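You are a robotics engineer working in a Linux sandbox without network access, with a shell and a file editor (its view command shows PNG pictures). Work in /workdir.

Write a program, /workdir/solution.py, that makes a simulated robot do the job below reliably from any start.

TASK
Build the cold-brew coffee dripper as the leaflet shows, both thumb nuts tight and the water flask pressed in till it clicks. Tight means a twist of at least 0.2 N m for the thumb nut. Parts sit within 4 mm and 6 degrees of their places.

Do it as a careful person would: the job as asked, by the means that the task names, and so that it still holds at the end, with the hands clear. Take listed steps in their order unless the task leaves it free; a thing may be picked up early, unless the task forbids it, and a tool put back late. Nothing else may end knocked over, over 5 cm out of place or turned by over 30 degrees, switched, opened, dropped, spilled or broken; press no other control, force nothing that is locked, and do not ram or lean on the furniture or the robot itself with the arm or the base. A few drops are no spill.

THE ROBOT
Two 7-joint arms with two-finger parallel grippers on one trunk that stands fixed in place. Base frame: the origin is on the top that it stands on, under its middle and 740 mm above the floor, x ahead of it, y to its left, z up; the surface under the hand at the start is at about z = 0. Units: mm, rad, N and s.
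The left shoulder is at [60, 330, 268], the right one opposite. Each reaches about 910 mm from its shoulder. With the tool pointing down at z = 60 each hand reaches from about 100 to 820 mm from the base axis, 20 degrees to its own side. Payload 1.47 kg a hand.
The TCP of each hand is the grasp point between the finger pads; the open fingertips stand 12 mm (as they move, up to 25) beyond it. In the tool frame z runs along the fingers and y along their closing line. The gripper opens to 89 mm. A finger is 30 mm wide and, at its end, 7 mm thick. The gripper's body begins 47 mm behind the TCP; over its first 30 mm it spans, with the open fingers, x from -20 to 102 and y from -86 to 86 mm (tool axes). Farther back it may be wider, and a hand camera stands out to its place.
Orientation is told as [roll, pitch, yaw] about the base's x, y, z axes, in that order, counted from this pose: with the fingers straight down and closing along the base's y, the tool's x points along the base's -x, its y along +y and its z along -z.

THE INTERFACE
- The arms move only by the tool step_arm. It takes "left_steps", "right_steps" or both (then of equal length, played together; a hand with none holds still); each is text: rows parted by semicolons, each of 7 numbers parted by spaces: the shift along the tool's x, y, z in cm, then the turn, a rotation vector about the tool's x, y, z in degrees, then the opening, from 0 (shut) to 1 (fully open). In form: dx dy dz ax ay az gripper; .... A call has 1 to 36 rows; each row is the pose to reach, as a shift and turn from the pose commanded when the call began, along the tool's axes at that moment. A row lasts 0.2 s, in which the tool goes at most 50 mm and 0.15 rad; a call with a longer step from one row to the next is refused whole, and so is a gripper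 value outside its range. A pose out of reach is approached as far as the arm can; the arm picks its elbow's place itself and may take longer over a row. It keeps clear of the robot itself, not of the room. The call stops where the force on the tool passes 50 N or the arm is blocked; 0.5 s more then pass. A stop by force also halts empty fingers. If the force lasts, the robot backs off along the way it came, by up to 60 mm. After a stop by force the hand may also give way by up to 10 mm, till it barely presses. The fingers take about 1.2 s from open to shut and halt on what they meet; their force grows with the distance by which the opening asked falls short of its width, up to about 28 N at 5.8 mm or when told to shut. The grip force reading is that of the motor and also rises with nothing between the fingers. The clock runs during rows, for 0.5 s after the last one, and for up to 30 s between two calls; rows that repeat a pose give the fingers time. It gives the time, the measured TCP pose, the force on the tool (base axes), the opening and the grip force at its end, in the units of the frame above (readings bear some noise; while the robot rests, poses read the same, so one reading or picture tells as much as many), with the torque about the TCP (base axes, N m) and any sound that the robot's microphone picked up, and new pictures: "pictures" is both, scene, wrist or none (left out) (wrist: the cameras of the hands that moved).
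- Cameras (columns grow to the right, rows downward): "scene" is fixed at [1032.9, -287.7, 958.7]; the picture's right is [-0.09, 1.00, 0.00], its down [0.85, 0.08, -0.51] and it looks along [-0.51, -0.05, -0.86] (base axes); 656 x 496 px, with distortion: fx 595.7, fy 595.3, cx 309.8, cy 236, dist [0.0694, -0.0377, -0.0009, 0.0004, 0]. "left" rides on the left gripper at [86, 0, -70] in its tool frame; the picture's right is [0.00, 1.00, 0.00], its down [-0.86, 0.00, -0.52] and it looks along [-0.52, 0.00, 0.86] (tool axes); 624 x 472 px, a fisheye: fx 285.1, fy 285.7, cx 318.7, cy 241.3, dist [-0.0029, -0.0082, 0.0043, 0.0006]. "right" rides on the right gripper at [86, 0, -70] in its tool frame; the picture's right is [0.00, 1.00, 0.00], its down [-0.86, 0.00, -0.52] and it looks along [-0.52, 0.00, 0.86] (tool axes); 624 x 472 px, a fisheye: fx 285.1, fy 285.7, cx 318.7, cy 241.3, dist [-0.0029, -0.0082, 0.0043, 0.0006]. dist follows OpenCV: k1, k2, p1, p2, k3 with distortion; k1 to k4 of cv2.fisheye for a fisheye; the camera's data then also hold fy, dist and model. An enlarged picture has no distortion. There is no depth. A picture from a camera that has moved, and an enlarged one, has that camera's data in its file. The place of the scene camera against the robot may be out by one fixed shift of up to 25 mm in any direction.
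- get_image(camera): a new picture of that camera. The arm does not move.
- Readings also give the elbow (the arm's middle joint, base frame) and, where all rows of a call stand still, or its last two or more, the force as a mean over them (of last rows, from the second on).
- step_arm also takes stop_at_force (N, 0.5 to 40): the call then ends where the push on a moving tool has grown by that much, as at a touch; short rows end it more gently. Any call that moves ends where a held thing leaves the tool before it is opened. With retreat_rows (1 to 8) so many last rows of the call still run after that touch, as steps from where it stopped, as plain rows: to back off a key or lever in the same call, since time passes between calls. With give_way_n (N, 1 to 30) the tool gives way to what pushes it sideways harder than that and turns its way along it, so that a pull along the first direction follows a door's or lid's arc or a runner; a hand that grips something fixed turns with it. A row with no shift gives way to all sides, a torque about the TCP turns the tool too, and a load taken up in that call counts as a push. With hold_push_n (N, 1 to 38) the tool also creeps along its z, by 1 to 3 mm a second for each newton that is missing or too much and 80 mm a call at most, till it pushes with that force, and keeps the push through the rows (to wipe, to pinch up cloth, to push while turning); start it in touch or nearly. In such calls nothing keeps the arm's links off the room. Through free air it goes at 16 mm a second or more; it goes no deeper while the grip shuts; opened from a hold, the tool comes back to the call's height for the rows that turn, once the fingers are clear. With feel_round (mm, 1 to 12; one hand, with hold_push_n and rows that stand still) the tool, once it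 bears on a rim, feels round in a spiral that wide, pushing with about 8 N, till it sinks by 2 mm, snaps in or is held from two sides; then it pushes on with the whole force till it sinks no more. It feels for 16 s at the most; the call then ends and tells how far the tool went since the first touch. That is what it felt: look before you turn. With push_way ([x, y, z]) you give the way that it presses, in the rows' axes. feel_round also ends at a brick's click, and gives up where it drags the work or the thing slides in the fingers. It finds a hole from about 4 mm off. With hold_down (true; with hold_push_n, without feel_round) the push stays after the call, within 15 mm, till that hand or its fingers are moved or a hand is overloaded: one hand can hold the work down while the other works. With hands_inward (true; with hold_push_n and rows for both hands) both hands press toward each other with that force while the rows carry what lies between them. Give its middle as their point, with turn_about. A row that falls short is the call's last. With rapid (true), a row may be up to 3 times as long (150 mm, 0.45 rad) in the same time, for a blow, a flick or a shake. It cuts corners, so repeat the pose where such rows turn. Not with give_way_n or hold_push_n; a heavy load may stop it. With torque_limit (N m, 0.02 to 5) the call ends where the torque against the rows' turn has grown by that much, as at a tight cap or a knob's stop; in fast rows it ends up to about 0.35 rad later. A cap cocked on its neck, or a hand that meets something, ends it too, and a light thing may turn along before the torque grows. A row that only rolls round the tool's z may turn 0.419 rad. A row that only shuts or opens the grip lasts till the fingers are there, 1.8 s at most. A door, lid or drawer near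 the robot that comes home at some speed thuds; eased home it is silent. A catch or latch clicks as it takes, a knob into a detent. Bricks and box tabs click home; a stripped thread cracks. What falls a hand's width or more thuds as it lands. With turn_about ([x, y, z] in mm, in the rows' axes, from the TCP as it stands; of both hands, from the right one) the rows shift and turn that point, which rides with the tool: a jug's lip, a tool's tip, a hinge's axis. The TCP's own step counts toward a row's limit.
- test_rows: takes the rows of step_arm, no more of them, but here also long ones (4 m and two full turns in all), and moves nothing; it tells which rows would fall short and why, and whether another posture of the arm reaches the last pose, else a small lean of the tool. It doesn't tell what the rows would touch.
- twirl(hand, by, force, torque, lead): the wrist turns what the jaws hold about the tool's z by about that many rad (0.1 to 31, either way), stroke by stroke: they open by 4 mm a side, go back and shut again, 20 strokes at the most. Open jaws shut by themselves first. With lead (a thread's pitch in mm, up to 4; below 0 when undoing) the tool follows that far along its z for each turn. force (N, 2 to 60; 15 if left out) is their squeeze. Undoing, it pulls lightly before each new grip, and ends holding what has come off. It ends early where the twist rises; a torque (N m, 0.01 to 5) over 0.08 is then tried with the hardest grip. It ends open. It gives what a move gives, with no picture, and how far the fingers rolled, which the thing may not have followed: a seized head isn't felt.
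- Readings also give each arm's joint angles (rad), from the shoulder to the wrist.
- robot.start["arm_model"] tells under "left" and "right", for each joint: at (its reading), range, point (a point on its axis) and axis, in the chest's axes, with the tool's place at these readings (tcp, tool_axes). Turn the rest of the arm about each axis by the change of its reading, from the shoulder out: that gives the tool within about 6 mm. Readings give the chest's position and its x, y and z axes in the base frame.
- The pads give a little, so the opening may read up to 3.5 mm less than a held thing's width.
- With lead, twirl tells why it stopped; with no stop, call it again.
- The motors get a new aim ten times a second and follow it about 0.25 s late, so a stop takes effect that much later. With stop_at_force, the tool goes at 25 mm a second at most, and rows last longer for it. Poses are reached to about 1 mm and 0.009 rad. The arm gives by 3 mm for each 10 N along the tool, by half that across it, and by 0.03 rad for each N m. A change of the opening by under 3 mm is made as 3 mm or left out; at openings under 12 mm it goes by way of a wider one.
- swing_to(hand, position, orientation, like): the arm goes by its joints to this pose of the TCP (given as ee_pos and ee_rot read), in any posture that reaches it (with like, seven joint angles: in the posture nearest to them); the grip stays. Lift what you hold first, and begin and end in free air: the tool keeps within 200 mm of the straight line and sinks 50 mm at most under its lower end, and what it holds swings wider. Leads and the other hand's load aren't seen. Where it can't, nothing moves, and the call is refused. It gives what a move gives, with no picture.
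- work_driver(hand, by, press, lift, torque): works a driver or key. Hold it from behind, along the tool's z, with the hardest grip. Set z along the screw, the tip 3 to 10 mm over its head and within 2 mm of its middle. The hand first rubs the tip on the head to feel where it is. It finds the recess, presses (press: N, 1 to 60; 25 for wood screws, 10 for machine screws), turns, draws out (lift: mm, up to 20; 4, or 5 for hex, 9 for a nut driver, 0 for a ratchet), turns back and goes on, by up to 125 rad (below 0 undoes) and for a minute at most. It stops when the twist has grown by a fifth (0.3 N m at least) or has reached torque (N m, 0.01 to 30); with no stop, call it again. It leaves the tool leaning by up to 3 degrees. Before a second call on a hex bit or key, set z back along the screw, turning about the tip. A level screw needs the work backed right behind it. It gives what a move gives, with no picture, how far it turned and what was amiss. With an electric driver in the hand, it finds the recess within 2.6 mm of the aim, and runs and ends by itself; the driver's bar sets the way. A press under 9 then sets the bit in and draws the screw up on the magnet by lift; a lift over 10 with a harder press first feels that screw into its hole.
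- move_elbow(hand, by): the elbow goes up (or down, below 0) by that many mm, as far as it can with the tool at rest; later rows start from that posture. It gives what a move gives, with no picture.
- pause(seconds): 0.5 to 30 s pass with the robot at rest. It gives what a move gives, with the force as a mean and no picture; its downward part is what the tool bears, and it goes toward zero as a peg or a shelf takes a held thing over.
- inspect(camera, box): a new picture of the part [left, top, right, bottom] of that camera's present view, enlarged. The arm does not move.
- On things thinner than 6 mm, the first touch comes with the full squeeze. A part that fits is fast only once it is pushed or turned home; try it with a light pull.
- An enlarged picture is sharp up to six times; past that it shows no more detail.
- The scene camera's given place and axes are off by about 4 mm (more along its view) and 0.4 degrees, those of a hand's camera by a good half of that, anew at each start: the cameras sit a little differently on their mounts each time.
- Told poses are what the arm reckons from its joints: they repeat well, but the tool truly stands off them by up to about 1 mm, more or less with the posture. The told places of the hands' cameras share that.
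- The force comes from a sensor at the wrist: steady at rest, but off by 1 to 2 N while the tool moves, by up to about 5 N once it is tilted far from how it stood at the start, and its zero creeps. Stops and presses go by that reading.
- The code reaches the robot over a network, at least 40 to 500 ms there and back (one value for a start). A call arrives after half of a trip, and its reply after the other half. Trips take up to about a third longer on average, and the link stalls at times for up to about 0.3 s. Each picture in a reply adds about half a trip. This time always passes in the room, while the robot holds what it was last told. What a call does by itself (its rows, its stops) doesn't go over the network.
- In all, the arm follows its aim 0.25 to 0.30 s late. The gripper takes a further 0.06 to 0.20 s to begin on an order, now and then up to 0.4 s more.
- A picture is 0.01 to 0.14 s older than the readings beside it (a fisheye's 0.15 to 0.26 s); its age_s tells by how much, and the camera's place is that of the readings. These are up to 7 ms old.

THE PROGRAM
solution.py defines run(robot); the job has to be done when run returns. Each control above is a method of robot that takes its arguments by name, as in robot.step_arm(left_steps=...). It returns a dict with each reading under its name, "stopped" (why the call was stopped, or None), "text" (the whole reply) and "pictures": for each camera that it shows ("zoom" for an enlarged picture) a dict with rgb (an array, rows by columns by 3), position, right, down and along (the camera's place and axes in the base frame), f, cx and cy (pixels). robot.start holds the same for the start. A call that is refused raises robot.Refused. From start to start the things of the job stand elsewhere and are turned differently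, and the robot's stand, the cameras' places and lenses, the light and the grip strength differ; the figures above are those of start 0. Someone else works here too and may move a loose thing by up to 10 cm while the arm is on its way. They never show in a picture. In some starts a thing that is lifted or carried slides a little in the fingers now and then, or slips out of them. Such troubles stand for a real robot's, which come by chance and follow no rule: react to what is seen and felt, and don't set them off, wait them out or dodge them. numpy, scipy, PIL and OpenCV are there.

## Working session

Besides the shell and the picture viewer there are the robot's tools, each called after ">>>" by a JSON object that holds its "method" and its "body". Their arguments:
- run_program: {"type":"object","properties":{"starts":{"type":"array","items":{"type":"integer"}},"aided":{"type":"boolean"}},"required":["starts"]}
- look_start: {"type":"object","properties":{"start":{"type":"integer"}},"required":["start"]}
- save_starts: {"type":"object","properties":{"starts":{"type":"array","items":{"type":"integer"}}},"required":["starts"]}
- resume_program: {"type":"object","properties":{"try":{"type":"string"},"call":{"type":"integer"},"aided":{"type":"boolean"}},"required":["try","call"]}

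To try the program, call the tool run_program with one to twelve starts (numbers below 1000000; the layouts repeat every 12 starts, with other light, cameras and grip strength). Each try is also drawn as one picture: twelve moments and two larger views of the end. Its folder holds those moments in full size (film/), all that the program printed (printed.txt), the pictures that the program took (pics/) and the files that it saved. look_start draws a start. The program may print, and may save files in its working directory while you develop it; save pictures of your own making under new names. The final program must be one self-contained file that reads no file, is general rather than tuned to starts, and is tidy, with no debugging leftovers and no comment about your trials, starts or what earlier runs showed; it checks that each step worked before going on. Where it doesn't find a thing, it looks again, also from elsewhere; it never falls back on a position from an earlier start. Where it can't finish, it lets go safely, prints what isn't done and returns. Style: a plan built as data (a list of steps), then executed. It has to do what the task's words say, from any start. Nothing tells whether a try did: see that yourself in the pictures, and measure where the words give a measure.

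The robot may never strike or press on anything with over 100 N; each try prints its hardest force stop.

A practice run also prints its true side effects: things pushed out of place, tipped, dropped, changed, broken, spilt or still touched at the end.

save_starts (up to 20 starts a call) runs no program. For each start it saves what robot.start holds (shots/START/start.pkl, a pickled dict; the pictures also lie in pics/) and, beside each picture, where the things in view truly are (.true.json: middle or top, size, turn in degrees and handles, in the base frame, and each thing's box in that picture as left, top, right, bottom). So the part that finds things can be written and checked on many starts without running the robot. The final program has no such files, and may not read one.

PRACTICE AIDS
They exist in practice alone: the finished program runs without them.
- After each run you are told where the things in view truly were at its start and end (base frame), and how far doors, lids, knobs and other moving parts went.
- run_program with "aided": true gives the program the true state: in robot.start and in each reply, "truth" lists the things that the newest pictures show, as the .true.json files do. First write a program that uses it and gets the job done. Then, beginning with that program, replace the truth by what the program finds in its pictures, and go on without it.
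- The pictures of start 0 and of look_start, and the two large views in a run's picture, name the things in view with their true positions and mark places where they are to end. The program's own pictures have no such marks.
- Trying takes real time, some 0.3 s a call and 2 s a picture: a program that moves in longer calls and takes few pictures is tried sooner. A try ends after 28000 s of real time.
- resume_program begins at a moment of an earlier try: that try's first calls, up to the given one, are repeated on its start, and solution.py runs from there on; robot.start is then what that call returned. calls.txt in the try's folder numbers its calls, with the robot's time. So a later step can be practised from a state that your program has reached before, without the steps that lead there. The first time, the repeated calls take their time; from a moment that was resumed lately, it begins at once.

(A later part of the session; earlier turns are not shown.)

```bash
cd /workdir && cat src/40_arm.py src/50_planning.py
```

```text
# ---------------------------------------------------------------- the arms and hands as models

SIDES = ("right", "left")
OTHER = {"right": "left", "left": "right"}
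PARKED = {"right": (130, -600, 400), "left": (250, 520, 330)}
SHOULDER = {"left": np.array([60.0, 330, 268]), "right": np.array([60.0, -330, 268])}
JOINT_SIGN = {"left": np.array([-1.0, 1, -1, 1, -1, 1, -1]), "right": np.ones(7)}
JOINT_LOW = np.array([-3.054, -2.024, -3.054, -0.052, -3.054, -1.658, -3.054])
JOINT_HIGH = np.array([3.054, 2.059, 3.054, 3.159, 3.054, 3.106, 3.054])
JOINT_LEVERS = np.array([500.0, 500, 300, 400, 200, 250, 110])     # mm that the hand goes for each rad
RAISE = np.array([0, -1.0, 0, 0, 0, -0.4, 0])                       # turns of the joints that raise the hand
GAZE = np.radians(18)                                               # lean of the tool from a line of sight
UPPER_ARM, FOREARM, WRIST = np.array([52.5, 0, 293]), np.array([-77.5, 0, 342.5]), np.array([-76, 0, 246.9])
POINTING_DOWN = np.diag([-1.0, 1, -1])
FULL_GAP = 88.9
PAD_LENGTH, PAD_HALF_WIDTH = 42.0, 15.0


def links(side, joints):
    """Axes of the seven links, and the places of the elbow, the wrist and the TCP."""
    joints = np.asarray(joints) * JOINT_SIGN[side]
    axes = [spin(2, joints[..., 0])]
    for k in range(1, 7):
        axes.append(axes[-1] @ spin(2 - k % 2, joints[..., k]))
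    elbow = SHOULDER[side] + axes[2] @ UPPER_ARM
    wrist = elbow + axes[3] @ FOREARM
    return axes, elbow, wrist, wrist + axes[5] @ WRIST


def tool_pose(side, joints):
    axes, _, _, tcp = links(side, joints)
    pose = np.zeros(tcp.shape[:-1] + (4, 4))
    pose[..., :3, :3], pose[..., :3, 3], pose[..., 3, 3] = axes[6] * [-1, -1, 1], tcp, 1
    return pose


def joint_room(joints):
    return np.minimum(joints - JOINT_LOW, JOINT_HIGH - joints)


def postures(side, pose):
    """Joint angles that reach a tool pose, in closed form for each angle of the last joint."""
    q7 = np.linspace(-2.9, 2.9, 84)
    wrist_axes = pose[:3, :3] @ spin(2, -q7 - np.pi)
    line = pose[:3, 3] - wrist_axes @ WRIST - SHOULDER[side]
    reach = np.linalg.norm(line, axis=1)
    upper, fore = np.linalg.norm(UPPER_ARM), np.linalg.norm(FOREARM)
    found = []
    with np.errstate(invalid="ignore"):
        q4 = (np.arccos((reach ** 2 - upper ** 2 - fore ** 2) / (2 * upper * fore))
              + angle_between(UPPER_ARM, FOREARM))
        in_forearm = unit(spin(1, -q4) @ UPPER_ARM + FOREARM)
        in_wrist = np.einsum("nji,nj->ni", wrist_axes, unit(line))
        for bend in (1, -1):
            q6 = wrap(bend * np.arccos(in_forearm[:, 2] / np.hypot(in_wrist[:, 0], in_wrist[:, 2]))
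                      - np.arctan2(in_wrist[:, 0], in_wrist[:, 2]))
            unbent = np.einsum("nij,nj->ni", spin(1, q6), in_wrist)
            q5 = wrap(np.arctan2(0, in_forearm[:, 0]) - np.arctan2(unbent[:, 1], unbent[:, 0]))
            m = wrist_axes @ spin(1, -q6) @ spin(2, -q5) @ spin(1, -q4)
            for s in (1, -1):
                found.append(np.stack([np.arctan2(s * m[:, 1, 2], s * m[:, 0, 2]), s * np.arccos(m[:, 2, 2]),
                                       np.arctan2(s * m[:, 2, 1], -s * m[:, 2, 0]), q4, q5, q6, q7], 1))
    found = np.concatenate(found) * JOINT_SIGN[side]
    return found[np.all(joint_room(found) > 0.1, 1)]


def strain(side, joints):
    """How awkward a posture is: a low elbow, twisted links, joints near their ends, a straight elbow or wrist."""
    elbow = links(side, joints)[1]
    return ((np.maximum(0, 520 - elbow[..., 2]) / 110) ** 2 + 0.25 * joints[..., 2] ** 2
            + 0.25 * joints[..., 4] ** 2 + 8 * np.sum(np.maximum(0, 0.45 - joint_room(joints)) ** 2, -1)
            + 8 * np.maximum(0, 0.85 - joints[..., 3]) ** 2 + 5 * np.maximum(0, 0.4 - np.abs(joints[..., 5])) ** 2)


def follow(side, joints, poses):
    """The joint angles with which an arm follows tool poses, or None where it can't."""
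    path = []
    for pose in poses:
        before = joints
        for _ in range(8):
            axes, elbow, wrist, tcp = links(side, joints)
            miss = np.concatenate([(pose[:3, 3] - tcp) / 300, turn_vector(pose[:3, :3] @ (axes[6] * [-1, -1, 1]).T)])
            if np.linalg.norm(miss) < 1e-3:
                break
            hinges = np.array([axes[k][:, 2 - k % 2] for k in range(7)]) * JOINT_SIGN[side][:, None]
            levers = tcp - np.array([SHOULDER[side]] * 3 + [elbow, wrist, wrist, tcp])
            jacobian = np.hstack([np.cross(hinges, levers) / 300, hinges])
            joints = joints + jacobian @ np.linalg.solve(jacobian.T @ jacobian + 1e-4 * np.eye(6), miss)
        else:
            return None
        if joint_room(joints).min() < 0.05 or np.abs(joints - before).max() > 0.5:
            return None
        path.append(joints)


def straight(start, end, spacing=15.0):
    """Tool poses along the straight way from start to end, without the first."""
    distance, angle = apart(start, end)
    count = max(1, int(np.ceil(max(distance / spacing, angle / 0.12))))
    return [blend(start, end, (k + 1) / count) for k in range(count)]


def arm_balls(side, joints):
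    """Middles of balls that fill an arm, from the shoulder to the flange; their radii are BALL_RADII."""
    axes, elbow, wrist, tcp = links(side, joints)
    shoulder = SHOULDER[side]
    balls = [shoulder + axes[1] @ np.array(p, float) for p in ((0, 80, 0), (0, 80, 55), (0, 80, 110), (0, 20, 130))]
    balls += [shoulder + axes[2] @ np.array(p, float) for p in ((0, 0, 190), (25, 0, 245), (52, 0, 293))]
    balls += [elbow + axes[3] @ np.array([-77.5 * min(1, z / 80), 0, z]) for z in np.linspace(45, 342.5, 7)]
    balls += [(wrist + tcp) / 2 - axes[6][..., 2] * 115] + [tcp - axes[6][..., 2] * z for z in (245, 205, 170)]
    return np.stack(balls, -2)


BALL_RADII = np.array([47.0] * 4 + [45] * 3 + [44] * 7 + [42] * 4)
BALL_BULGES = np.array([10.0] * 4 + [30, 55, 60] + [60, 55, 35, 30, 40, 50, 50] + [15, 8, 5, 8])
FOREARM_BALLS, WRIST_BALLS = 7, 12
HAND_BALLS = np.array([[0, 22, -115], [0, -22, -115], [0, 50, -60], [0, -50, -60], [0, 0, -20], [92, 0, -82],
                       [-40, 0, -98]], float)
HAND_BALL_RADII = np.array([36.0, 36, 28, 28, 30, 26, 24])


def fingertip(gap):
    """How far the fingertips stand beyond the TCP; they swing on links of 55 mm."""
    return np.sqrt(55 ** 2 - ((gap - 18) / 2) ** 2) - 30


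class Hand:
    """The gripper at one opening, in the tool frame."""

    def __init__(self, gap):
        half, tip = gap / 2, fingertip(gap)
        knee_y = np.interp(gap, [0, 27, 58, 89], [52, 64, 74, 86])
        knee_z = np.interp(gap, [0, 27, 58, 89], [-38, -45, -53, -62])
        root = tip - PAD_LENGTH

        def pair(*pieces):
            return [Taper(*[(z, -x, x, *sorted((s * y0, s * y1))) for z, x, y0, y1 in piece])
                    for piece in pieces for s in (1, -1)]

        fingers = pair([(tip, 15, half, half + 7), (tip - 11, 15, half, half + 7)],
                       [(tip - 11, 15.5, half, half + 13), (root, 15.5, half, half + 13)])
        linkage = pair([(root, 14, half + 3, half + 16), (-72, 14, 14, 26)],
                       [(root + 3, 9, half + 8, half + 18), (knee_z, 9, knee_y - 24, knee_y)],
                       [(knee_z, 7, knee_y - 24, knee_y + 2), (-88, 7, 40, max(52, knee_y - 18))])
        housing = Taper((-46, -23, 23, -52, 52), (-150, -38, 38, -46, 46))
        extras = [Taper((-78, -58, -25, -18, 18), (-117, -58, -25, -18, 18)),
                  Taper((-62, 75, 104, -18, 18), (-100, 80, 112, -18, 18)),
                  Taper((-85, 72, 90, -8, 8), (-125, 30, 48, -8, 8))]
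        self.shape = Shape(*fingers, *linkage, housing)
        self.fine = Shape(*fingers).skin(5.2)
        self.coarse = Shape(*linkage, housing, *extras).skin(13)
        self.points = np.vstack([self.fine, self.coarse])
        self.radii = np.concatenate([np.zeros(len(self.fine)), np.full(len(self.coarse), 4.0)])


@functools.cache
def hand_at(gap):
    return Hand(gap)


def hand(gap):
    return hand_at(round(min(max(gap, 0), FULL_GAP)))


# ---------------------------------------------------------------- planning of motions

ROOMY = 20.0        # clearance (mm) at which a hand may swing
SNUG = 1.5          # least clearance of a hand on a straight way
PAD_SPOTS = [(0, 0), (6, 0), (-6, 0), (11.5, 0), (-11.5, 0), (0, 6), (0, 13), (0, 21)]     # aside, and from the tip
ROBOT = [Body(MAST, frame()), *(Body(STAND, frame(SHOULDER[side] * [1, 1, 0])) for side in SIDES)]


def hand_gaps(poses, gap, bodies, stride=1):
    """Clearance of the hand at each tool pose; a stride makes it rough and quick."""
    model = hand(gap)
    return np.min(gaps(carried(poses, model.points[::stride]), bodies) - model.radii[::stride], -1)


def load_gaps(poses, kind, grip, bodies):
    """Clearance of a held part at each tool pose."""
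    return gaps(carried(np.asarray(poses) @ grip, kind.shape.skin(9)), bodies).min(-1)


def ball_gaps(middles, radii, others, other_radii):
    squares = (np.sum(middles ** 2, -1)[..., :, None] + np.sum(others ** 2, -1)[..., None, :]
               - 2 * middles @ others.swapaxes(-1, -2))
    return np.min(np.sqrt(np.abs(squares)) - radii[:, None] - other_radii, (-1, -2))


def whole_arm(side, joints):
    """Middles and radii of balls that fill an arm with its hand."""
    balls = np.concatenate([arm_balls(side, joints), carried(tool_pose(side, joints), HAND_BALLS)], -2)
    return balls, np.concatenate([BALL_RADII, HAND_BALL_RADII])


@dataclass
class Visit:
    """How a hand comes to a part at rest and leaves it: empty along its own axis, laden upwards."""
    side: str
    pose: np.ndarray            # the tool at the part
    grip: np.ndarray            # the part in the tool frame
    opening: float
    backs: np.ndarray           # the tool along the empty way
    lifts: np.ndarray           # the tool along the laden way
    back_joints: np.ndarray
    lift_joints: np.ndarray
    cost: float


@dataclass
class Seat:
    """Where a part is to rest, and how far above that it enters what guides it."""
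    pose: np.ndarray
    entry: float = 0.0
    cost: float = 0.0


@functools.cache
def grips(kind):
    """Ways to hold a part, as (cost, whether the tool is on its axis, the tool in its frame), the best first."""
    low, high, width = kind.grip
    heights, step = np.arange(low + 0.25, high, 0.5), (high - low) ** 1.3 / 22
    found = []
    for lean in np.radians(kind.leans):
        axes, options = spin(1, lean) @ POINTING_DOWN, []
        for (aside, depth), height in itertools.product(PAD_SPOTS, np.arange(low - 6, high + 6, step)):
            tool = frame(Z * height - axes @ [aside, 0, fingertip(width) - depth], axes)
            x, _, z = to_local(tool, heights[:, None] * Z).T - np.array([[0], [0], [fingertip(width)]])
            pressed = (np.abs(x) < PAD_HALF_WIDTH - 2.5) & (z < -0.5) & (z > 2 - PAD_LENGTH)
            length, axial = pressed.sum() * 0.5, lean == aside == 0
            if length >= 3 + (high - low) / 6 and (axial or kind.folds != 2):
                options.append((1.8 * max(0, 1 - length / min(27, high - low - 2)) + 0.04 * abs(x[pressed].mean())
                                + 0.03 * max(0, 5 + z[pressed].mean()) + 0.004 * (high - heights[pressed].mean())
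                                - 0.003 * z[pressed].mean() + 0.5 * np.arcsin(np.sin(lean)) ** 2 + 0.6 * (lean > 0),
                                axial, tool))
        kept = []
        for option in sorted(options, key=lambda option: option[0]):
            tool = option[2] if kind.folds != 2 else frame(axes=spin(2, 0.5)) @ option[2]
            if (all(np.linalg.norm(option[2] - other[2]) > 0.9 * step for other in kept)
                    and kind.shape.distance(to_world(tool, hand(width).coarse)).min() > 7):
                kept.append(option)
        found += kept
    return sorted(found, key=lambda grip: grip[0])


def turns_about_axis(kind, free):
    """Turns of a hand about a part's axis; free says whether the pads may take another spot of the part."""
    if kind.folds == 2 and free:
        angles = np.radians([side + skew for side in (0, 180) for skew in (0, -20, 20, -30, 30, -38, 38)])
    else:
        angles = np.linspace(0, 2 * np.pi, kind.folds or 24, endpoint=False)
    return np.array([frame(axes=spin(2, angle)) for angle in angles])


class Planner:
    """Finds ways for the arms among the bodies of the room."""

    def __init__(self, bodies, arms):
        self.bodies, self.arms = bodies, arms
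        self.random = np.random.default_rng(0)
        self.remembered = {}
        self.barred = []        # (side, tool pose) that the robot would not go to

    def obstacles(self, *ignored):
        held = [arm.held for arm in self.arms.values()]
        return [body for body in self.bodies + ROBOT if body not in ignored and body not in held]

    def arm_gaps(self, side, joints, parked=True):
        """Clearance of an arm's links from the room, from the other arm (parked or as it is) and from itself."""
        balls, radii = whole_arm(side, joints)
        idle = self.arms[OTHER[side]]
        things = [body for body in self.obstacles() if body not in ROBOT]
        count = len(BALL_RADII)
        return np.min([
            np.min(gaps(balls[..., :count, :], things, 135) - BALL_RADII - BALL_BULGES, -1),
            np.min(gaps(balls[..., FOREARM_BALLS:count, :], ROBOT, 75) - BALL_RADII[FOREARM_BALLS:], -1) - 8,
            ball_gaps(balls, radii, *whole_arm(idle.side, idle.rest if parked else idle.joints)) - 45,
            ball_gaps(balls[..., WRIST_BALLS:, :], radii[WRIST_BALLS:],
                      balls[..., :FOREARM_BALLS, :], radii[:FOREARM_BALLS]) - 8,
            ball_gaps(balls[..., count:, :], radii[count:],
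                      balls[..., FOREARM_BALLS:WRIST_BALLS, :], radii[FOREARM_BALLS:WRIST_BALLS])], 0)

    def efforts(self, side, pose):
        """The postures that reach a pose, and what each costs."""
        options = postures(side, pose)
        costs = 0.4 * strain(side, options) + np.abs(options - self.arms[side].joints) @ JOINT_LEVERS / 3500
        return options[costs < 4.5], costs[costs < 4.5]

    def least_efforts(self, side, poses):
        """About the least that reaching each pose costs."""
        least = []
        for pose, key in zip(poses, np.round(poses * [9, 9, 9, 0.04]).astype(int)):
            key = side, key.tobytes(), self.arms[side].joints.tobytes()
            if key not in self.remembered:
                self.remembered[key] = self.efforts(side, pose)[1].min(initial=99) if pose[2, 2] < 0.3 else 99
            least.append(self.remembered[key])
        return np.array(least)

    def good_postures(self, side, pose, count=3):
        """A few unlike postures that reach a pose with the links clear, as (cost, joints)."""
        options, costs = self.efforts(side, pose)
        if not len(options) or any(side == other and np.all(np.array(apart(pose, barred)) < (25, 0.2))
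                                   for other, barred in self.barred):
            return []
        room = self.arm_gaps(side, options)
        costs = np.where(room > 0, costs + 0.02 * np.maximum(0, 25 - room), np.inf)
        chosen = []
        while len(chosen) < count and np.isfinite(costs.min()):
            best = np.argmin(costs)
            chosen.append((costs[best], options[best]))
            costs[np.abs(options - options[best]).max(1) < 0.5] = np.inf
        return chosen

    def visit(self, side, body, seat, tool, budget):
        """The visit of a hand, at tool in the part's frame, to a part in its seat; None if there is none in budget."""
        kind, pose, grip = body.kind, seat.pose @ tool, inverse(tool)
        width, others = kind.grip[2], self.obstacles(body)
        shut = hand_gaps(pose, width, others)
        if shut < SNUG:
            return None
        openings = np.minimum(width + np.array([26, 16, 9, 5]), FULL_GAP)
        room = np.array([hand_gaps(pose, opening, others) for opening in openings])
        costs = tightness(np.minimum(room, shut)) + [0, 0.1, 0.4, 1.2]
        opening, cost = openings[np.argmin(costs)], costs.min() + seat.cost
        options = self.good_postures(side, pose) if cost < budget else []
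        if not options or cost + options[0][0] > budget:
            return None

        backs = np.array([shifted(pose, -pose[:3, 2] * way) for way in np.arange(10, 181, 10)])
        room = hand_gaps(backs, opening, others)
        own = hand_gaps(backs, opening, [Body(kind, seat.pose)])
        backs = way_out(backs, np.minimum(room, own + 1), np.minimum(room, own), 5)
        if backs is None:
            return None
        for slant in (0, 1):
            rises = np.arange(10, seat.entry + 141, 10)
            lifts = np.array([shifted(pose, Z * rise - slant * max(0, rise - seat.entry - 20) * pose[:3, 2])
                              for rise in rises])
            room, load = hand_gaps(lifts, width, others), load_gaps(lifts, kind, grip, others)
            guided = rises < seat.entry + 8
            lifts = way_out(lifts, np.where(guided, room, np.minimum(room, load + 2)), np.minimum(room, load),
                            int(seat.entry + 45) // 10)
            if lifts is None:
                continue
            for effort, joints in options:
                ways = [follow(side, joints, [*way[2::3], way[-1]]) for way in (backs, lifts)]
                if cost + effort < budget and all(way is not None and self.arm_gaps(side, way).min() > 0
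                                                  and joint_room(way).min() > 0.12 for way in ways):
                    return Visit(side, pose, grip, opening, backs, lifts, ways[0][-1], ways[1][-1],
                                 cost + effort + 0.3 * slant)
        return None

    def prospects(self, side, body, seats, tools, budget):
        """The pairs of a seat and a pose of the tool on a part that may be within budget, as (least cost, pair)."""
        pairs = list(itertools.product(seats, tools))
        poses = (np.array([seat.pose for seat in seats])[:, None] @ tools).reshape(-1, 4, 4)
        least = self.least_efforts(side, poses) + np.repeat([seat.cost for seat in seats], len(tools))
        cheap = np.flatnonzero(least < budget)
        if len(cheap):
            least[cheap] += tightness(hand_gaps(poses[cheap], body.kind.grip[2], self.obstacles(body), 7))
        return [(least[k], pairs[k]) for k in np.argsort(least) if least[k] < budget]

    def best_visit(self, side, body, prospects, budget):
        best = None
        for least, (seat, tool) in prospects:
            visit = self.visit(side, body, seat, tool, budget) if least < budget else None
            if visit:
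                best, budget = visit, visit.cost - 0.15
        return best

    def placing(self, side, body, seats, grip, budget=9.0):
        """The best way to set a part down that is held with this grip."""
        tools = turns_about_axis(body.kind, False) @ inverse(grip)
        return self.best_visit(side, body, self.prospects(side, body, seats, tools, budget), budget)

    def transfer(self, body, seats, axial=False, budget=8.0):
        """The best way to take a part up so that it can be set in one of the seats."""
        best = None
        for (cost, on_axis, tool), side in itertools.product(grips(body.kind), SIDES):
            tools, spent = turns_about_axis(body.kind, True) @ tool, cost + self.arms[side].reluctance
            for choice in tools[:, None] if body.kind.folds == 2 else [tools]:
                if (axial and not on_axis) or spent > budget - 0.4:
                    continue
                picks = self.prospects(side, body, [Seat(body.pose)], choice, budget - spent)
                places = picks and self.prospects(side, body, seats, turns_about_axis(body.kind, False) @ choice[0],
                                                  budget - spent - picks[0][0])
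                place = places and self.best_visit(side, body, places, budget - spent - picks[0][0])
                pick = place and self.best_visit(side, body, picks, budget - spent - place.cost)
                if pick:
                    best, budget = pick, spent + pick.cost + place.cost - 0.2
        return best

    def resting_places(self, body, lying):
        """Seats on free spots of the board: for a part that stands as it will in the dripper, or for one that lies."""
        board = next(other for other in self.bodies if other.kind is BOARD)
        spots = to_world(board.pose, list(itertools.product(range(-300, 301, 20), range(-110, 111, 20), [BOARD_TOP])))
        standing = [other for other in self.obstacles(body) if other.kind not in (BOARD, TABLE)]
        room = np.min([gaps(spots + Z * z, standing, 110) for z in (5, 60, 130)], 0)
        merits = room - np.abs(np.linalg.norm(spots - SHOULDER["right"] * [1, 1, 0], axis=1) - 450) / 8
        seats = []
        for _ in range(3):
            spot = spots[np.argmax(merits)]
            merits[np.linalg.norm(spots - spot, axis=1) < 120] = -np.inf
            for yaw in np.arange(0, 2 * np.pi, np.pi / 2 if lying or body.kind.folds else 7):
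                axes = spin(2, yaw) @ spin(1, np.pi / 2 * lying)
                lowest = ((body.shape.corners - body.shape.middle) @ axes[2]).min()
                seats.append(Seat(frame(spot - axes @ body.shape.middle + (2 * lying - lowest) * Z, axes)))
        return seats

    def swing_gaps(self, arm, joints):
        """Clearance of an arm, its hand and its load in each posture."""
        poses, others = tool_pose(arm.side, joints), self.obstacles()
        model = hand(arm.gap)
        room = gaps(carried(poses, model.points[::3]), others).min(-1) - 4
        if arm.held:
            room = np.minimum(room, load_gaps(poses, arm.held.kind, arm.grip, others))
        return np.minimum(room, self.arm_gaps(arm.side, joints, False) + ROOMY - 2)

    def can_swing(self, arm, start, end):
        """Whether the way is clear when all joints turn evenly from start to end."""
        path = np.linspace(start, end, int(np.abs(end - start) @ JOINT_LEVERS / 22) + 3)
        places = tool_pose(arm.side, path)[:, :3, 3]
        if (np.linalg.norm(places - np.linspace(places[0], places[-1], len(path)), axis=1).max() > 170
                or places[:, 2].min() < places[[0, -1], 2].min() - 35):
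            return False
        room = self.swing_gaps(arm, path)
        eased = 2.5 * np.arange(len(path))
        return np.all(room > np.min([room[0] + eased - 3, room[-1] + eased[::-1] - 3, 0 * eased + ROOMY - 3], 0))

    def route(self, arm, goal, refused=()):
        """Postures through which the arm can swing to the goal, or None."""
        nodes = [arm.joints, goal]
        blocked = set()
        for spread in (0, 0.25, 0.5, 0.8):
            shares = np.tile([0, 1, 0.5], 12 if spread else 3)[:, None]
            extra = arm.joints + shares * (goal - arm.joints) + self.random.normal(0, spread, (len(shares), 7))
            extra += np.repeat(np.resize([0.18, 0.4, 0.7], len(shares) // 3), 3)[:, None] * RAISE
            extra = extra[(joint_room(extra).min(1) > 0.2) & (strain(arm.side, extra) < 9)]
            if len(extra):
                nodes += list(extra[self.swing_gaps(arm, extra) > ROOMY])
            lengths = np.abs(np.array(nodes)[:, None] - nodes) @ JOINT_LEVERS + 150
            for a, b in refused:
                lengths[np.ix_(*(np.abs(np.array(nodes) - q).max(1) < 0.1 for q in (a, b)))] = np.inf
            free = set()
            for _ in range(40):
                for pair in blocked:
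                    lengths[pair] = np.inf
                before = csgraph.dijkstra(lengths, indices=0, return_predecessors=True)[1]
                if before[1] < 0:
                    break
                path = [1]
                while path[0]:
                    path.insert(0, before[path[0]])
                for pair in zip(path, path[1:]):
                    if pair not in free and not self.can_swing(arm, nodes[pair[0]], nodes[pair[1]]):
                        blocked.add(pair)
                        break
                    free.add(pair)
                else:
                    return [nodes[k] for k in path[1:]]
        return None

    def vantage(self, arm, point, distance, rise, bearing, ignored=()):
        """The posture from which the hand's camera sees a point as nearly as it can from the wished direction."""
        options = []
        for farther, steeper, aside, roll in itertools.product((0, 50, 110), (0, 0.25, -0.25),
                                                               np.radians(range(-180, 180, 30)), (0, -0.8, 0.8)):
            toward = heading(bearing + aside, min(rise + steeper, 1.5))
            options.append((farther / 110 + 2.5 * angle_between(toward, heading(bearing, rise)) + 0.5 * abs(roll),
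                            point + (distance + farther) * toward,
                            spin(2, bearing + aside + np.pi) @ spin(1, min(rise + steeper, 1.5) - np.pi / 2)
                            @ spin(2, roll) @ spin(1, GAZE) @ POINTING_DOWN))
        best, budget = None, np.inf
        for cost, eye, axes in sorted(options, key=lambda option: option[0]):
            if cost > budget:
                break
            pose = frame(eye - axes @ arm.mount[:3, 3], axes)
            if (hand_gaps(pose, arm.gap, self.obstacles()) < ROOMY + 3
                    or gaps(np.linspace(eye, point, 40)[:-3], self.obstacles(*ignored)).min() < 0):
                continue
            for effort, joints in self.good_postures(arm.side, pose, 1):
                if cost + effort < budget:
                    best, budget = joints, cost + effort
        return best


def tightness(room):
    return np.where(room < SNUG, np.inf, 0.02 * np.maximum(0, 15 - room) + 0.25 * np.maximum(0, 4.5 - room))


def way_out(poses, passing, ending, least):
    """The first poses of a straight way: at least so many, none too tight, and up to one that has room to swing."""
    blocked = np.flatnonzero(passing < SNUG)
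    ending = np.minimum(ending, ROOMY)[:blocked[0] if len(blocked) else None]
    if len(ending) <= least or ending[least:].max() < 9:
        return None
    return poses[:least + np.argmax(ending[least:]) + 1]
```

```bash
cd /workdir && cat src/60_rig.py src/70_scout.py src/80_work.py src/90_plan.py; cat dev/log.py dev/quick.py build.sh lg
```

```text
# ---------------------------------------------------------------- the robot


class Setback(Exception):
    """Something did not go as planned."""


class Arm:
    """The readings of one arm, and what its hand holds."""

    def __init__(self, side, start):
        self.side, self.reluctance = side, 0.9 * SIDES.index(side)
        self.held = self.grip = None        # a body, and its pose in the tool frame
        self.note(start)
        self.opening = self.gap
        options = postures(side, frame(PARKED[side], spin(2, np.pi / 2) @ POINTING_DOWN))
        self.rest = options[np.argmin(strain(side, options))]
        self.mount = inverse(self.pose) @ told_pose(start["pictures"][side])

    def note(self, reply):
        position, angles, self.joints, self.gap, self.force, self.torque = (
            np.array(reply[f"{self.side}_{name}"], float)[()]
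            for name in ("ee_pos", "ee_rot", "joint angles", "finger_gap", "contact_force", "torque"))
        self.pose = frame(position, Rotation.from_euler("xyz", angles).as_matrix() @ POINTING_DOWN)
        if self.held:
            self.held.pose = self.pose @ self.grip

    def hold(self, body, pose):
        self.held, self.grip, body.pose = body, inverse(self.pose) @ pose, pose

    def rows(self, poses):
        lines = []
        for pose in poses:
            change = inverse(self.pose) @ pose
            row = [*change[:3, 3] / 10, *np.degrees(turn_vector(change[:3, :3])), min(1, self.opening / FULL_GAP)]
            lines.append(" ".join(f"{value:.4f}" for value in row))
        return {f"{self.side}_steps": "; ".join(lines)}


class Rig:
    """The robot's controls and cameras."""

    def __init__(self, robot, bodies):
        self.robot, self.lenses = robot, robot.start["pictures"]
        self.arms = {side: Arm(side, robot.start) for side in SIDES}
        self.planner = Planner(bodies, self.arms)
        self.corrections = {camera: np.eye(4) for camera in self.lenses}
        self.greys = dict.fromkeys(self.lenses, USUAL_GREY)
        self.settled = True

    def call(self, control, **arguments):
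        reply = getattr(self.robot, control)(**arguments)
        for arm in self.arms.values():
            arm.note(reply)
        self.settled = control == "pause"
        LOG.call(control, arguments, reply)  #DEV
        return reply

    def settle(self):
        if not self.settled:
            self.call("pause", seconds=0.5)

    def step(self, arm, poses, **options):
        """Takes the tool through poses; gives the last reply."""
        for first in range(0, len(poses), 36):
            reply = self.call("step_arm", **arm.rows(poses[first:first + 36]), **options)
            if reply["stopped"]:
                break
        return reply

    def glide(self, arm, pose, pace=20.0, **options):
        """Moves the tool straight to a pose, by pace mm a row; raises a setback if it doesn't get there."""
        reply = self.step(arm, straight(arm.pose, pose, pace), **options)
        if reply["stopped"] or apart(arm.pose, pose)[0] > 6:
            raise Setback(f"the {arm.side} hand was held up ({reply['stopped']})")

    def open(self, arm, gap):
        arm.opening = gap
        return self.step(arm, [arm.pose])

    def swing(self, arm, goal):
        """Takes an arm to a posture, round what is in the way; the other arm is parked first."""
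        if goal is not arm.rest:
            self.park(self.arms[OTHER[arm.side]])
        refused = []
        while len(refused) < 6:
            route = self.planner.route(arm, goal, refused)
            for joints in route or ():
                pose = tool_pose(arm.side, joints)
                angles = Rotation.from_matrix(pose[:3, :3] @ POINTING_DOWN).as_euler("xyz")
                try:
                    reply = self.call("swing_to", hand=arm.side, position=pose[:3, 3].tolist(),
                                      orientation=angles.tolist(), like=joints.tolist())
                except self.robot.Refused:
                    LOG.say("REFUSED", traceback.format_exc().splitlines()[-1], arm.joints, joints)  #DEV
                    refused.append((arm.joints, joints))
                    break
                if reply["stopped"]:
                    raise Setback(f"the {arm.side} arm was stopped ({reply['stopped']})")
            else:
                if route:
                    return
                break
        LOG.say("NOWAY", repr(arm.joints), repr(goal))  #DEV
        self.planner.barred.append((arm.side, tool_pose(arm.side, goal)))
        raise Setback(f"the {arm.side} arm finds no way")

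    def park(self, arm):
        if apart(arm.pose, tool_pose(arm.side, arm.rest))[0] > 10:
            self.swing(arm, arm.rest)

    def view(self, camera, picture):
        blinds = [(body.shape, body.pose, 3.0) for body in ROBOT]
        for arm in self.arms.values():
            if arm.side == camera:
                blinds.append((hand(arm.gap).shape, arm.pose, 1.2))
            else:
                blinds.append((Shape(Balls(*whole_arm(arm.side, arm.joints))), np.eye(4), 15.0))
        pose = told_pose(picture)
        if camera in self.arms:
            pose[:3, 3] = to_world(self.arms[camera].pose, self.arms[camera].mount[:3, 3])
        return View(picture, pose @ self.corrections[camera], blinds, self.greys[camera])

    def picture(self, camera):
        self.settle()
        return self.view(camera, self.robot.get_image(camera=camera)["pictures"][camera])

    def prospect(self, camera):
        """A view without a new picture, to tell where things would show in one."""
        lens = self.lenses[camera]
        view = self.view(camera, lens)
        if camera in self.arms:
            view.camera = self.arms[camera].pose @ self.arms[camera].mount @ self.corrections[camera]
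        return view

    def close_up(self, camera, points):
        """An enlarged picture of some points; None if the camera doesn't face them."""
        self.settle()
        view = self.prospect(camera)
        pixels = view.project(points)
        pixels = pixels[view.contains(pixels, 0)]
        if not len(pixels):
            return None
        size = np.array(view.rgb.shape[1::-1])
        half = np.minimum(np.maximum(np.ptp(pixels, axis=0) / 2 + 6, 40), (size - 2) / 2)
        if half.max() > 215:
            return self.picture(camera)
        middle = np.clip((pixels.min(0) + pixels.max(0)) / 2, half, size - 1 - half)
        box = np.concatenate([middle - half, middle + half]).round().astype(int).tolist()
        return self.view(camera, self.robot.inspect(camera=camera, box=box)["pictures"]["zoom"])


# ---------------------------------------------------------------- looking

SURE = 0.42     # share of a part's edges that agree where it truly is


def with_axis_across(grip, kind):
    """A grip as flat pads leave it: the part's axis midway between them, a flat side on each."""
    middle = Z * np.mean(kind.grip[:2])
    axes = turn_onto(grip[:3, 2], unit(grip[:3, 2] * [1, 0, 1])) @ grip[:3, :3]
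    if kind.folds == 4:
        axes = axes @ spin(2, -wrap(4 * np.arctan2(axes[1, 0], axes[1, 1])) / 4)
    return frame(to_world(grip, middle) * [1, 0, 1] - axes @ middle, axes)


def grip_belief(arm, play):
    """Where a held part may be, if it can have slid by play (mm)."""
    kind, grip = arm.held.kind, with_axis_across(arm.grip, arm.held.kind)
    closing = grip[1, :3]
    pivot = frame(Z * np.mean(kind.grip[:2]), np.array([np.cross(closing, Z), closing, Z]).T)
    return Belief(arm.pose @ grip, (play, 0.5, play), (0.012, play / 30, play / 30 if kind.folds == 2 else 0.012), pivot)


def loose_belief(body, play):
    return Belief(body.pose, play, play / 30, frame(body.shape.middle))


def around(pose, shape, margin):
    """Points that enclose a shape with a margin."""
    skin = shape.skin(shape.reach / 8)
    return to_world(pose, skin + margin * unit(skin - shape.middle))


class Scout:
    """Keeps track of where things are."""

    def __init__(self, rig):
        self.rig, self.planner, self.bodies = rig, rig.planner, rig.planner.bodies

    def blinds(self, *ignored):
        return as_blinds([body for body in self.bodies if body not in ignored and body.kind not in (TABLE, BOARD)])

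    def face(self, arm, point, distance, rise, bearing, ignored=()):
        """Aims a hand's camera at a point; tells whether it could."""
        joints = self.planner.vantage(arm, point, distance, np.radians(rise), np.radians(bearing), ignored)
        if joints is not None:
            self.rig.swing(arm, joints)
        return joints is not None

    def calibrate(self, arm, plinth, play):
        """Finds how a hand's camera truly sits, from views of the plinth, which may be off by play (mm)."""
        views = []
        for rise, bearing in ((80, 180), (55, 225), (55, 135), (55, 45), (55, -45)):
            if self.face(arm, plinth.middle, 290, rise, bearing, [plinth]):
                views.append(self.rig.close_up(arm.side, around(plinth.pose, plinth.shape, play)))
        belief, correction = Belief(plinth.pose, play, (0.003, 0.003, play / 100)), Belief(np.eye(4), 3, 0.007)
        agreement, = fit([(plinth.shape, belief)], views, self.blinds(plinth), (7, 5, 3, 2, 1.2, 0.8, 0.6),
                         [0.3] * len(views), correction)
        LOG.fit("cal", views[:1], [(plinth.shape, belief)], [agreement])  #DEV
        if agreement < SURE:
            raise Setback("the plinth isn't where it seemed")
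        self.rig.corrections[arm.side] = self.rig.corrections[arm.side] @ correction.pose
        plinth.pose = belief.pose

    def track(self, arm, body, play):
        """Looks at a loose part that is near where it is thought to be; tells whether it was seen there."""
        view = self.rig.close_up(arm.side, around(body.pose, body.shape, 2 * play))
        belief = loose_belief(body, play)
        agreement, = fit([(body.shape, belief)], [view], self.blinds(body), (2 * play, play, 1.2, 0.8, 0.6))
        LOG.fit("track", [view], [(body.shape, belief)], [agreement])  #DEV
        if agreement > SURE:
            body.pose = belief.pose
        return agreement > SURE

    def dripper(self):
        return [body for body in self.bodies if body.home is not None]

    def compare(self, arm, body, belief, play, points):
        """Measures a part and the dripper near it in one picture; tells whether each was seen."""
        view, parts = self.rig.close_up(arm.side, points), self.dripper()
        motion = Belief(np.eye(4), 1.5, 0.004, frame(body.middle))
        beliefs = [Belief(parts[0].pose @ part.home, *part.kind.play, rides_on=motion) for part in parts]
        if belief.rides_on:
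            belief.rides_on = motion
        items = [(part.shape, belief) for part, belief in zip([body, *parts], [belief, *beliefs])]
        agreements = fit(items, [view], self.blinds(body, *parts), (2 * play, play, 1.2, 0.8, 0.5))
        LOG.fit("gauge", [view], items, agreements, motion)  #DEV
        if agreements[0] > SURE:
            body.pose = belief.pose
        if agreements[1:].max() > SURE:
            for part, belief in zip(parts, beliefs):
                part.pose = belief.pose
        return agreements[0] > SURE, agreements[1:].max() > SURE

    def weigh_up(self, arm, play):
        """Measures how a part lies in the hand; tells whether it was seen."""
        body, belief = arm.held, grip_belief(arm, play)
        view = self.rig.close_up(arm.side, around(body.pose, body.shape, 4 * play))
        agreement, = fit([(body.shape, belief)], [view], self.blinds(body), (2 * play, play, 1.2, 0.8, 0.5))
        LOG.fit("held", [view], [(body.shape, belief)], [agreement])  #DEV
        if agreement > SURE:
            arm.hold(body, belief.pose)
        return agreement > SURE

    def gauge(self, arm, gate, play):
        """Measures a held part against the dripper, near the gate that it is to enter."""
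        body = arm.held
        points = np.vstack([around(body.pose, body.shape, 4 * play), gate + 35 * np.vstack([np.eye(3), -np.eye(3)])])
        seen = self.compare(arm, body, grip_belief(arm, play), play, points)
        arm.hold(body, body.pose)
        return seen

    def check(self, arm, body):
        """Measures a part that has just been set into the dripper."""
        belief = Belief(body.pose, (1, 1, 2), (0.02, 0.02, 0.03), rides_on=True)
        return self.compare(arm, body, belief, 2.0, around(body.pose, body.shape, 25))


# ---------------------------------------------------------------- working


@dataclass
class Fit:
    """A step that sets a part on its hosts, with its foot at a place in the frame of each."""
    name: str
    kind: Kind
    hosts: tuple
    place: tuple
    entry: float        # how far above its place the part begins to be guided
    gate: float         # how far above its place the guide gets tight
    finish: str = ""    # "screw" or "press"


class Builder:
    """Carries out the steps of the plan."""

    def __init__(self, robot):
        self.bodies, self.parts = [], {}
        self.rig = Rig(robot, self.bodies)
        self.planner, self.scout = self.rig.planner, Scout(self.rig)

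    def hosts(self, step):
        return [self.parts[name] for name in step.hosts]

    def seat(self, step):
        """Where a step's part belongs, by the latest that is known of its hosts."""
        hosts, plinth = self.hosts(step), self.parts["plinth"]
        gates = np.array([to_world(host.pose, step.place + step.gate * Z) for host in hosts])
        along = gates[0] - gates[1] if len(hosts) == 2 else plinth.pose[:3, 0]
        return Seat(frame(gates.mean(0) - step.gate * Z, spin(2, np.arctan2(along[1], along[0]))), step.entry)

    def pick(self, body, visit):
        arm, tool = self.rig.arms[visit.side], inverse(visit.grip)
        self.rig.open(arm, visit.opening)
        self.rig.swing(arm, visit.back_joints)
        for play, way in ((2.5, 35), (1.2, 0)):
            if not self.scout.track(arm, body, play):
                raise Setback(f"the {body.kind.name} isn't where it was")
            goal = body.pose @ tool
            self.rig.glide(arm, shifted(goal, -way * goal[:3, 2]), 10 if way else 4, stop_at_force=6)
        self.rig.open(arm, 0)
        if abs(arm.gap + 1.5 - body.kind.grip[2]) > 4:
            raise Setback(f"the fingers missed the {body.kind.name}")
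        arm.hold(body, body.pose)
        change = arm.pose @ inverse(visit.pose)
        self.rig.step(arm, [shifted(change @ pose, 0) for pose in visit.lifts], stop_at_force=15)
        self.scout.weigh_up(arm, 1.5)
        return arm

    def over(self, arm, seat, height):
        """The tool pose, nearest to the present one, that holds a part squarely at a height over its seat."""
        body = arm.held
        axes = turn_onto(body.pose[:3, 2], seat.pose[:3, 2]) @ body.pose[:3, :3]
        if body.kind.folds:
            skew = np.arctan2(*(axes.T @ seat.pose[:3, 0])[1::-1])
            axes = axes @ spin(2, wrap(body.kind.folds * skew) / body.kind.folds)
        return frame(seat.pose[:3, 3] + height * Z, axes) @ inverse(arm.grip)

    def descend(self, arm, seat, gate):
        """Lowers a held part till it meets something; gives its height over the seat."""
        start = arm.held.pose[2, 3] - seat.pose[2, 3]
        heights = [start]
        while heights[-1] > -6:
            heights.append(heights[-1] - (4 if 8 < heights[-1] < gate - 4 else 1))
        self.rig.step(arm, [shifted(arm.pose, (height - start) * Z) for height in heights[1:]], stop_at_force=5)
        return arm.held.pose[2, 3] - seat.pose[2, 3]

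    def insert(self, arm, step):
        for play, height in ((1.5, step.entry + 15), (1.0, step.gate + 5), (0.8, step.gate + 3)):
            self.scout.gauge(arm, self.seat(step).pose[:3, 3] + step.gate * Z, play)
            seat = self.seat(step)
            goal = self.over(arm, seat, height)
            miss = (goal @ arm.grip - arm.held.pose)[:3, 3]
            LOG.say("miss", miss, "h", arm.held.pose[2, 3] - seat.pose[2, 3], "turn", np.degrees(apart(goal, arm.pose)[1]))  #DEV
            self.rig.glide(arm, goal if apart(goal, arm.pose)[1] > 0.012 else shifted(arm.pose, miss), 5, stop_at_force=5)
        height = self.descend(arm, seat, step.gate)
        LOG.say("stop at", height, arm.force)  #DEV
        if height > 2.5:
            self.rig.step(arm, [arm.pose] * 2, hold_push_n=10, feel_round=3, push_way=(-arm.pose[2, :3]).tolist())
            LOG.say("felt", arm.held.pose[2, 3] - seat.pose[2, 3], arm.force)  #DEV

    def screw(self, arm):
        for _ in range(5):
            reply = self.rig.call("twirl", hand=arm.side, by=31, force=15, torque=0.3, lead=1.25)
            LOG.say("twirl", arm.pose[:3, 3], reply["text"].split("time:")[0][:400])  #DEV
            if reply["stopped"]:
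                break

    def press(self, arm):
        reply = self.rig.step(arm, [shifted(arm.pose, -Z * k) for k in range(1, 20)], stop_at_force=40)
        LOG.say("press", arm.pose[:3, 3], arm.force, reply["text"][-300:])  #DEV

    def release(self, arm, visit):
        body, arm.held = arm.held, None
        self.rig.open(arm, visit.opening)
        self.rig.glide(arm, arm.pose @ inverse(visit.pose) @ visit.backs[-1], 10, stop_at_force=8)

    def install(self, step):
        body = next(body for body in self.bodies if body.kind is step.kind and body.home is None)
        axial = step.finish == "screw"
        for _ in range(4):
            visit = self.planner.transfer(body, [self.seat(step)], axial)
            if visit:
                break
            self.relay(body)
        arm = self.pick(body, visit)
        visit = self.planner.placing(arm.side, body, [self.seat(step)], arm.grip)
        if not visit:
            raise Setback("no placing")
        self.rig.swing(arm, visit.lift_joints)
        self.insert(arm, step)
        if step.finish:
            getattr(self, step.finish)(arm)
        self.release(arm, visit)
        self.scout.check(arm, body)
        LOG.say("DONE", step.name, to_local(self.seat(step).pose, body.pose[:3, 3]), np.degrees(body.tilt))  #DEV
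        seat = self.seat(step).pose
        body.pose = frame(seat[:3, 3] if step.finish != "screw" else seat[:3, 3] - 13 * Z, seat[:3, :3])
        body.home = inverse(self.parts["plinth"].pose) @ body.pose
        self.parts[step.name] = body

    def relay(self, body):
        for lying in (False, True):
            seats = self.planner.resting_places(body, lying)
            visit = self.planner.transfer(body, seats)
            if visit:
                break
        arm = self.pick(body, visit)
        visit = self.planner.placing(arm.side, body, seats, arm.grip)
        self.rig.swing(arm, visit.lift_joints)
        self.scout.weigh_up(arm, 1.5)
        seat = Seat(visit.pose @ visit.grip)
        self.rig.glide(arm, self.over(arm, seat, 6), 10, stop_at_force=5)
        self.descend(arm, seat, 0)
        self.release(arm, visit)


# ---------------------------------------------------------------- the plan

POSTS = ("first post", "second post")
PLAN = [
    Fit("first post", POST, ("plinth",), (SPAN, 0, 8), 26, 26),
    Fit("second post", POST, ("plinth",), (-SPAN, 0, 8), 26, 26),
    Fit("carafe", CARAFE, ("plinth",), (0, 0, 34), 4, 4),
    Fit("wide shelf", WIDE_SHELF, POSTS, (0, 0, 123.7), 122, 98),
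    Fit("grounds glass", GLASS, ("wide shelf",), (0, 0, -12), 22, 22),
    Fit("sieve", SIEVE, ("grounds glass",), (0, 0, 45.1), 25, 25),
    Fit("narrow shelf", NARROW_SHELF, POSTS, (0, 0, 221.7), 24, 24),
    Fit("first nut", NUT, POSTS[:1], (0, 0, 245), 1, 1, "screw"),
    Fit("second nut", NUT, POSTS[1:], (0, 0, 245), 1, 1, "screw"),
    Fit("valve", VALVE, ("narrow shelf",), (0, 0, -18), 28, 19),
    Fit("flask", FLASK, ("valve",), (0, 0, 32), 14, 14, "press"),
    Fit("lid", LID, ("flask",), (0, 0, 78), 7, 7),
]


import pickle,time as _time,traceback
np.set_printoptions(precision=2,suppress=True,linewidth=200)
class Log:
    def __init__(s): s.fits=[]; s.lines=[]; s.n=0; s.t=0
    def call(s,control,args,reply):
        s.n+=1; s.t=reply['time']
        side=args.get('hand') or ('left' if 'left_steps' in args else 'right')
        if control!='pause': s.lines.append(f"   [{s.n}] t{s.t:.0f} {control} {side[0]} { {k:(v if k[-5:]!='steps' else v.count(';')+1) for k,v in args.items() if k not in ('hand','like','position','orientation')} } -> {reply[side+'_ee_pos']} F{reply[side+'_contact_force']} g{reply[side+'_finger_gap']} {(reply['stopped'] or '').split('; the commanded')[0]} {[l for l in reply['text'].splitlines() if not l.startswith(('left','right','time','chest','stopped'))] or ''}")
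    def say(s,*a):
        s.lines.append(' '.join(('%.2f'%x if isinstance(x,(float,np.floating)) else str(x)) for x in a))
    def fit(s,tag,views,items,ag,motion=None):
        s.say(f'  fit#{len(s.fits)}',tag,*[f'| {a:.2f} {b.departure[:3]} {np.degrees(b.departure[3:]).round(1)}' for a,(_,b) in list(zip(ag,items))[:1]],*([f'| motion {motion.departure[:3]} {np.degrees(motion.departure[3:]).round(1)}',np.array(ag[1:])] if motion else []))
        names={id(k.shape):k.name for k in globals().values() if isinstance(k,Kind)}
        s.fits.append(dict(tag=tag,views=[dict(png=cv2.imencode('.jpg',v.rgb,[1,97])[1],f=v.focal,c=v.centre,model=v.model,dist=v.dist,camera=v.camera,grey=v.grey) for v in views],
            items=[(names.get(id(sh)),b.pose,b.prior@inverse(b.pivot),b.stiffness,b.pivot) for sh,b in items],ag=list(ag),arms={k:(a.pose,a.joints,a.gap) for k,a in s.rig.arms.items()},bodies=[(b.kind.name,b.pose) for b in s.rig.planner.bodies]))
    def save(s):
        open('log.txt','w').write('\n'.join(s.lines)); pickle.dump(s.fits,open('fits.pkl','wb'))
LOG=Log()
def run(robot):
    b=Builder(robot); LOG.rig=b.rig
    names={k.name:k for k in globals().values() if isinstance(k,Kind)}
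    tr=[t for t in robot.start['truth'] if 'leaflet' not in t['name']]
    def d(ref): return sum(min(np.linalg.norm(Body(names[n],np.array(p)).middle-t['centre']) for n,p in ref) for t in tr)
    ref=min(REF.values(),key=d)
    b.bodies+=[Body(names[n],np.array(p)) for n,p in ref]
    board=[x for x in b.bodies if x.kind is BOARD][0]; plinth=[x for x in b.bodies if x.kind is PLINTH][0]
    b.bodies+=[Body(TABLE,board.pose),Body(FIXTURES,board.pose)]
    b.parts['plinth']=plinth; plinth.home=np.eye(4); b.bodies.remove(plinth); b.bodies.insert(0,plinth)
    try:
        b.scout.calibrate(b.rig.arms['right'],plinth,5)
        for step in PLAN:
            LOG.say('=====',step.name); b.install(step)
        b.rig.park(b.rig.arms['right'])
    except Exception as e:
        LOG.say(traceback.format_exc()); print('FAIL',repr(e))
    LOG.save()
#!/bin/sh
# build.sh [extra files appended]
cd /workdir; cat src/*.py "$@" > solution.py; python3 -c "import ast;ast.parse(open('solution.py').read())" && wc -l solution.py
#!/bin/sh
# lg run [grep -v pattern]
f=$(ls -d /workdir/runs/$1*)/log.txt
sed -e "s/'right_steps': //; s/'left_steps': //; s/stop_at_force/saf/; s/stopped in row/row/; s/ (right hand): the force on the tool changed by as much as was asked/ TOUCH/" $f | grep -v "${2:-swing_to\|step_arm r {1}}" | cut -c1-${3:-260}
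```

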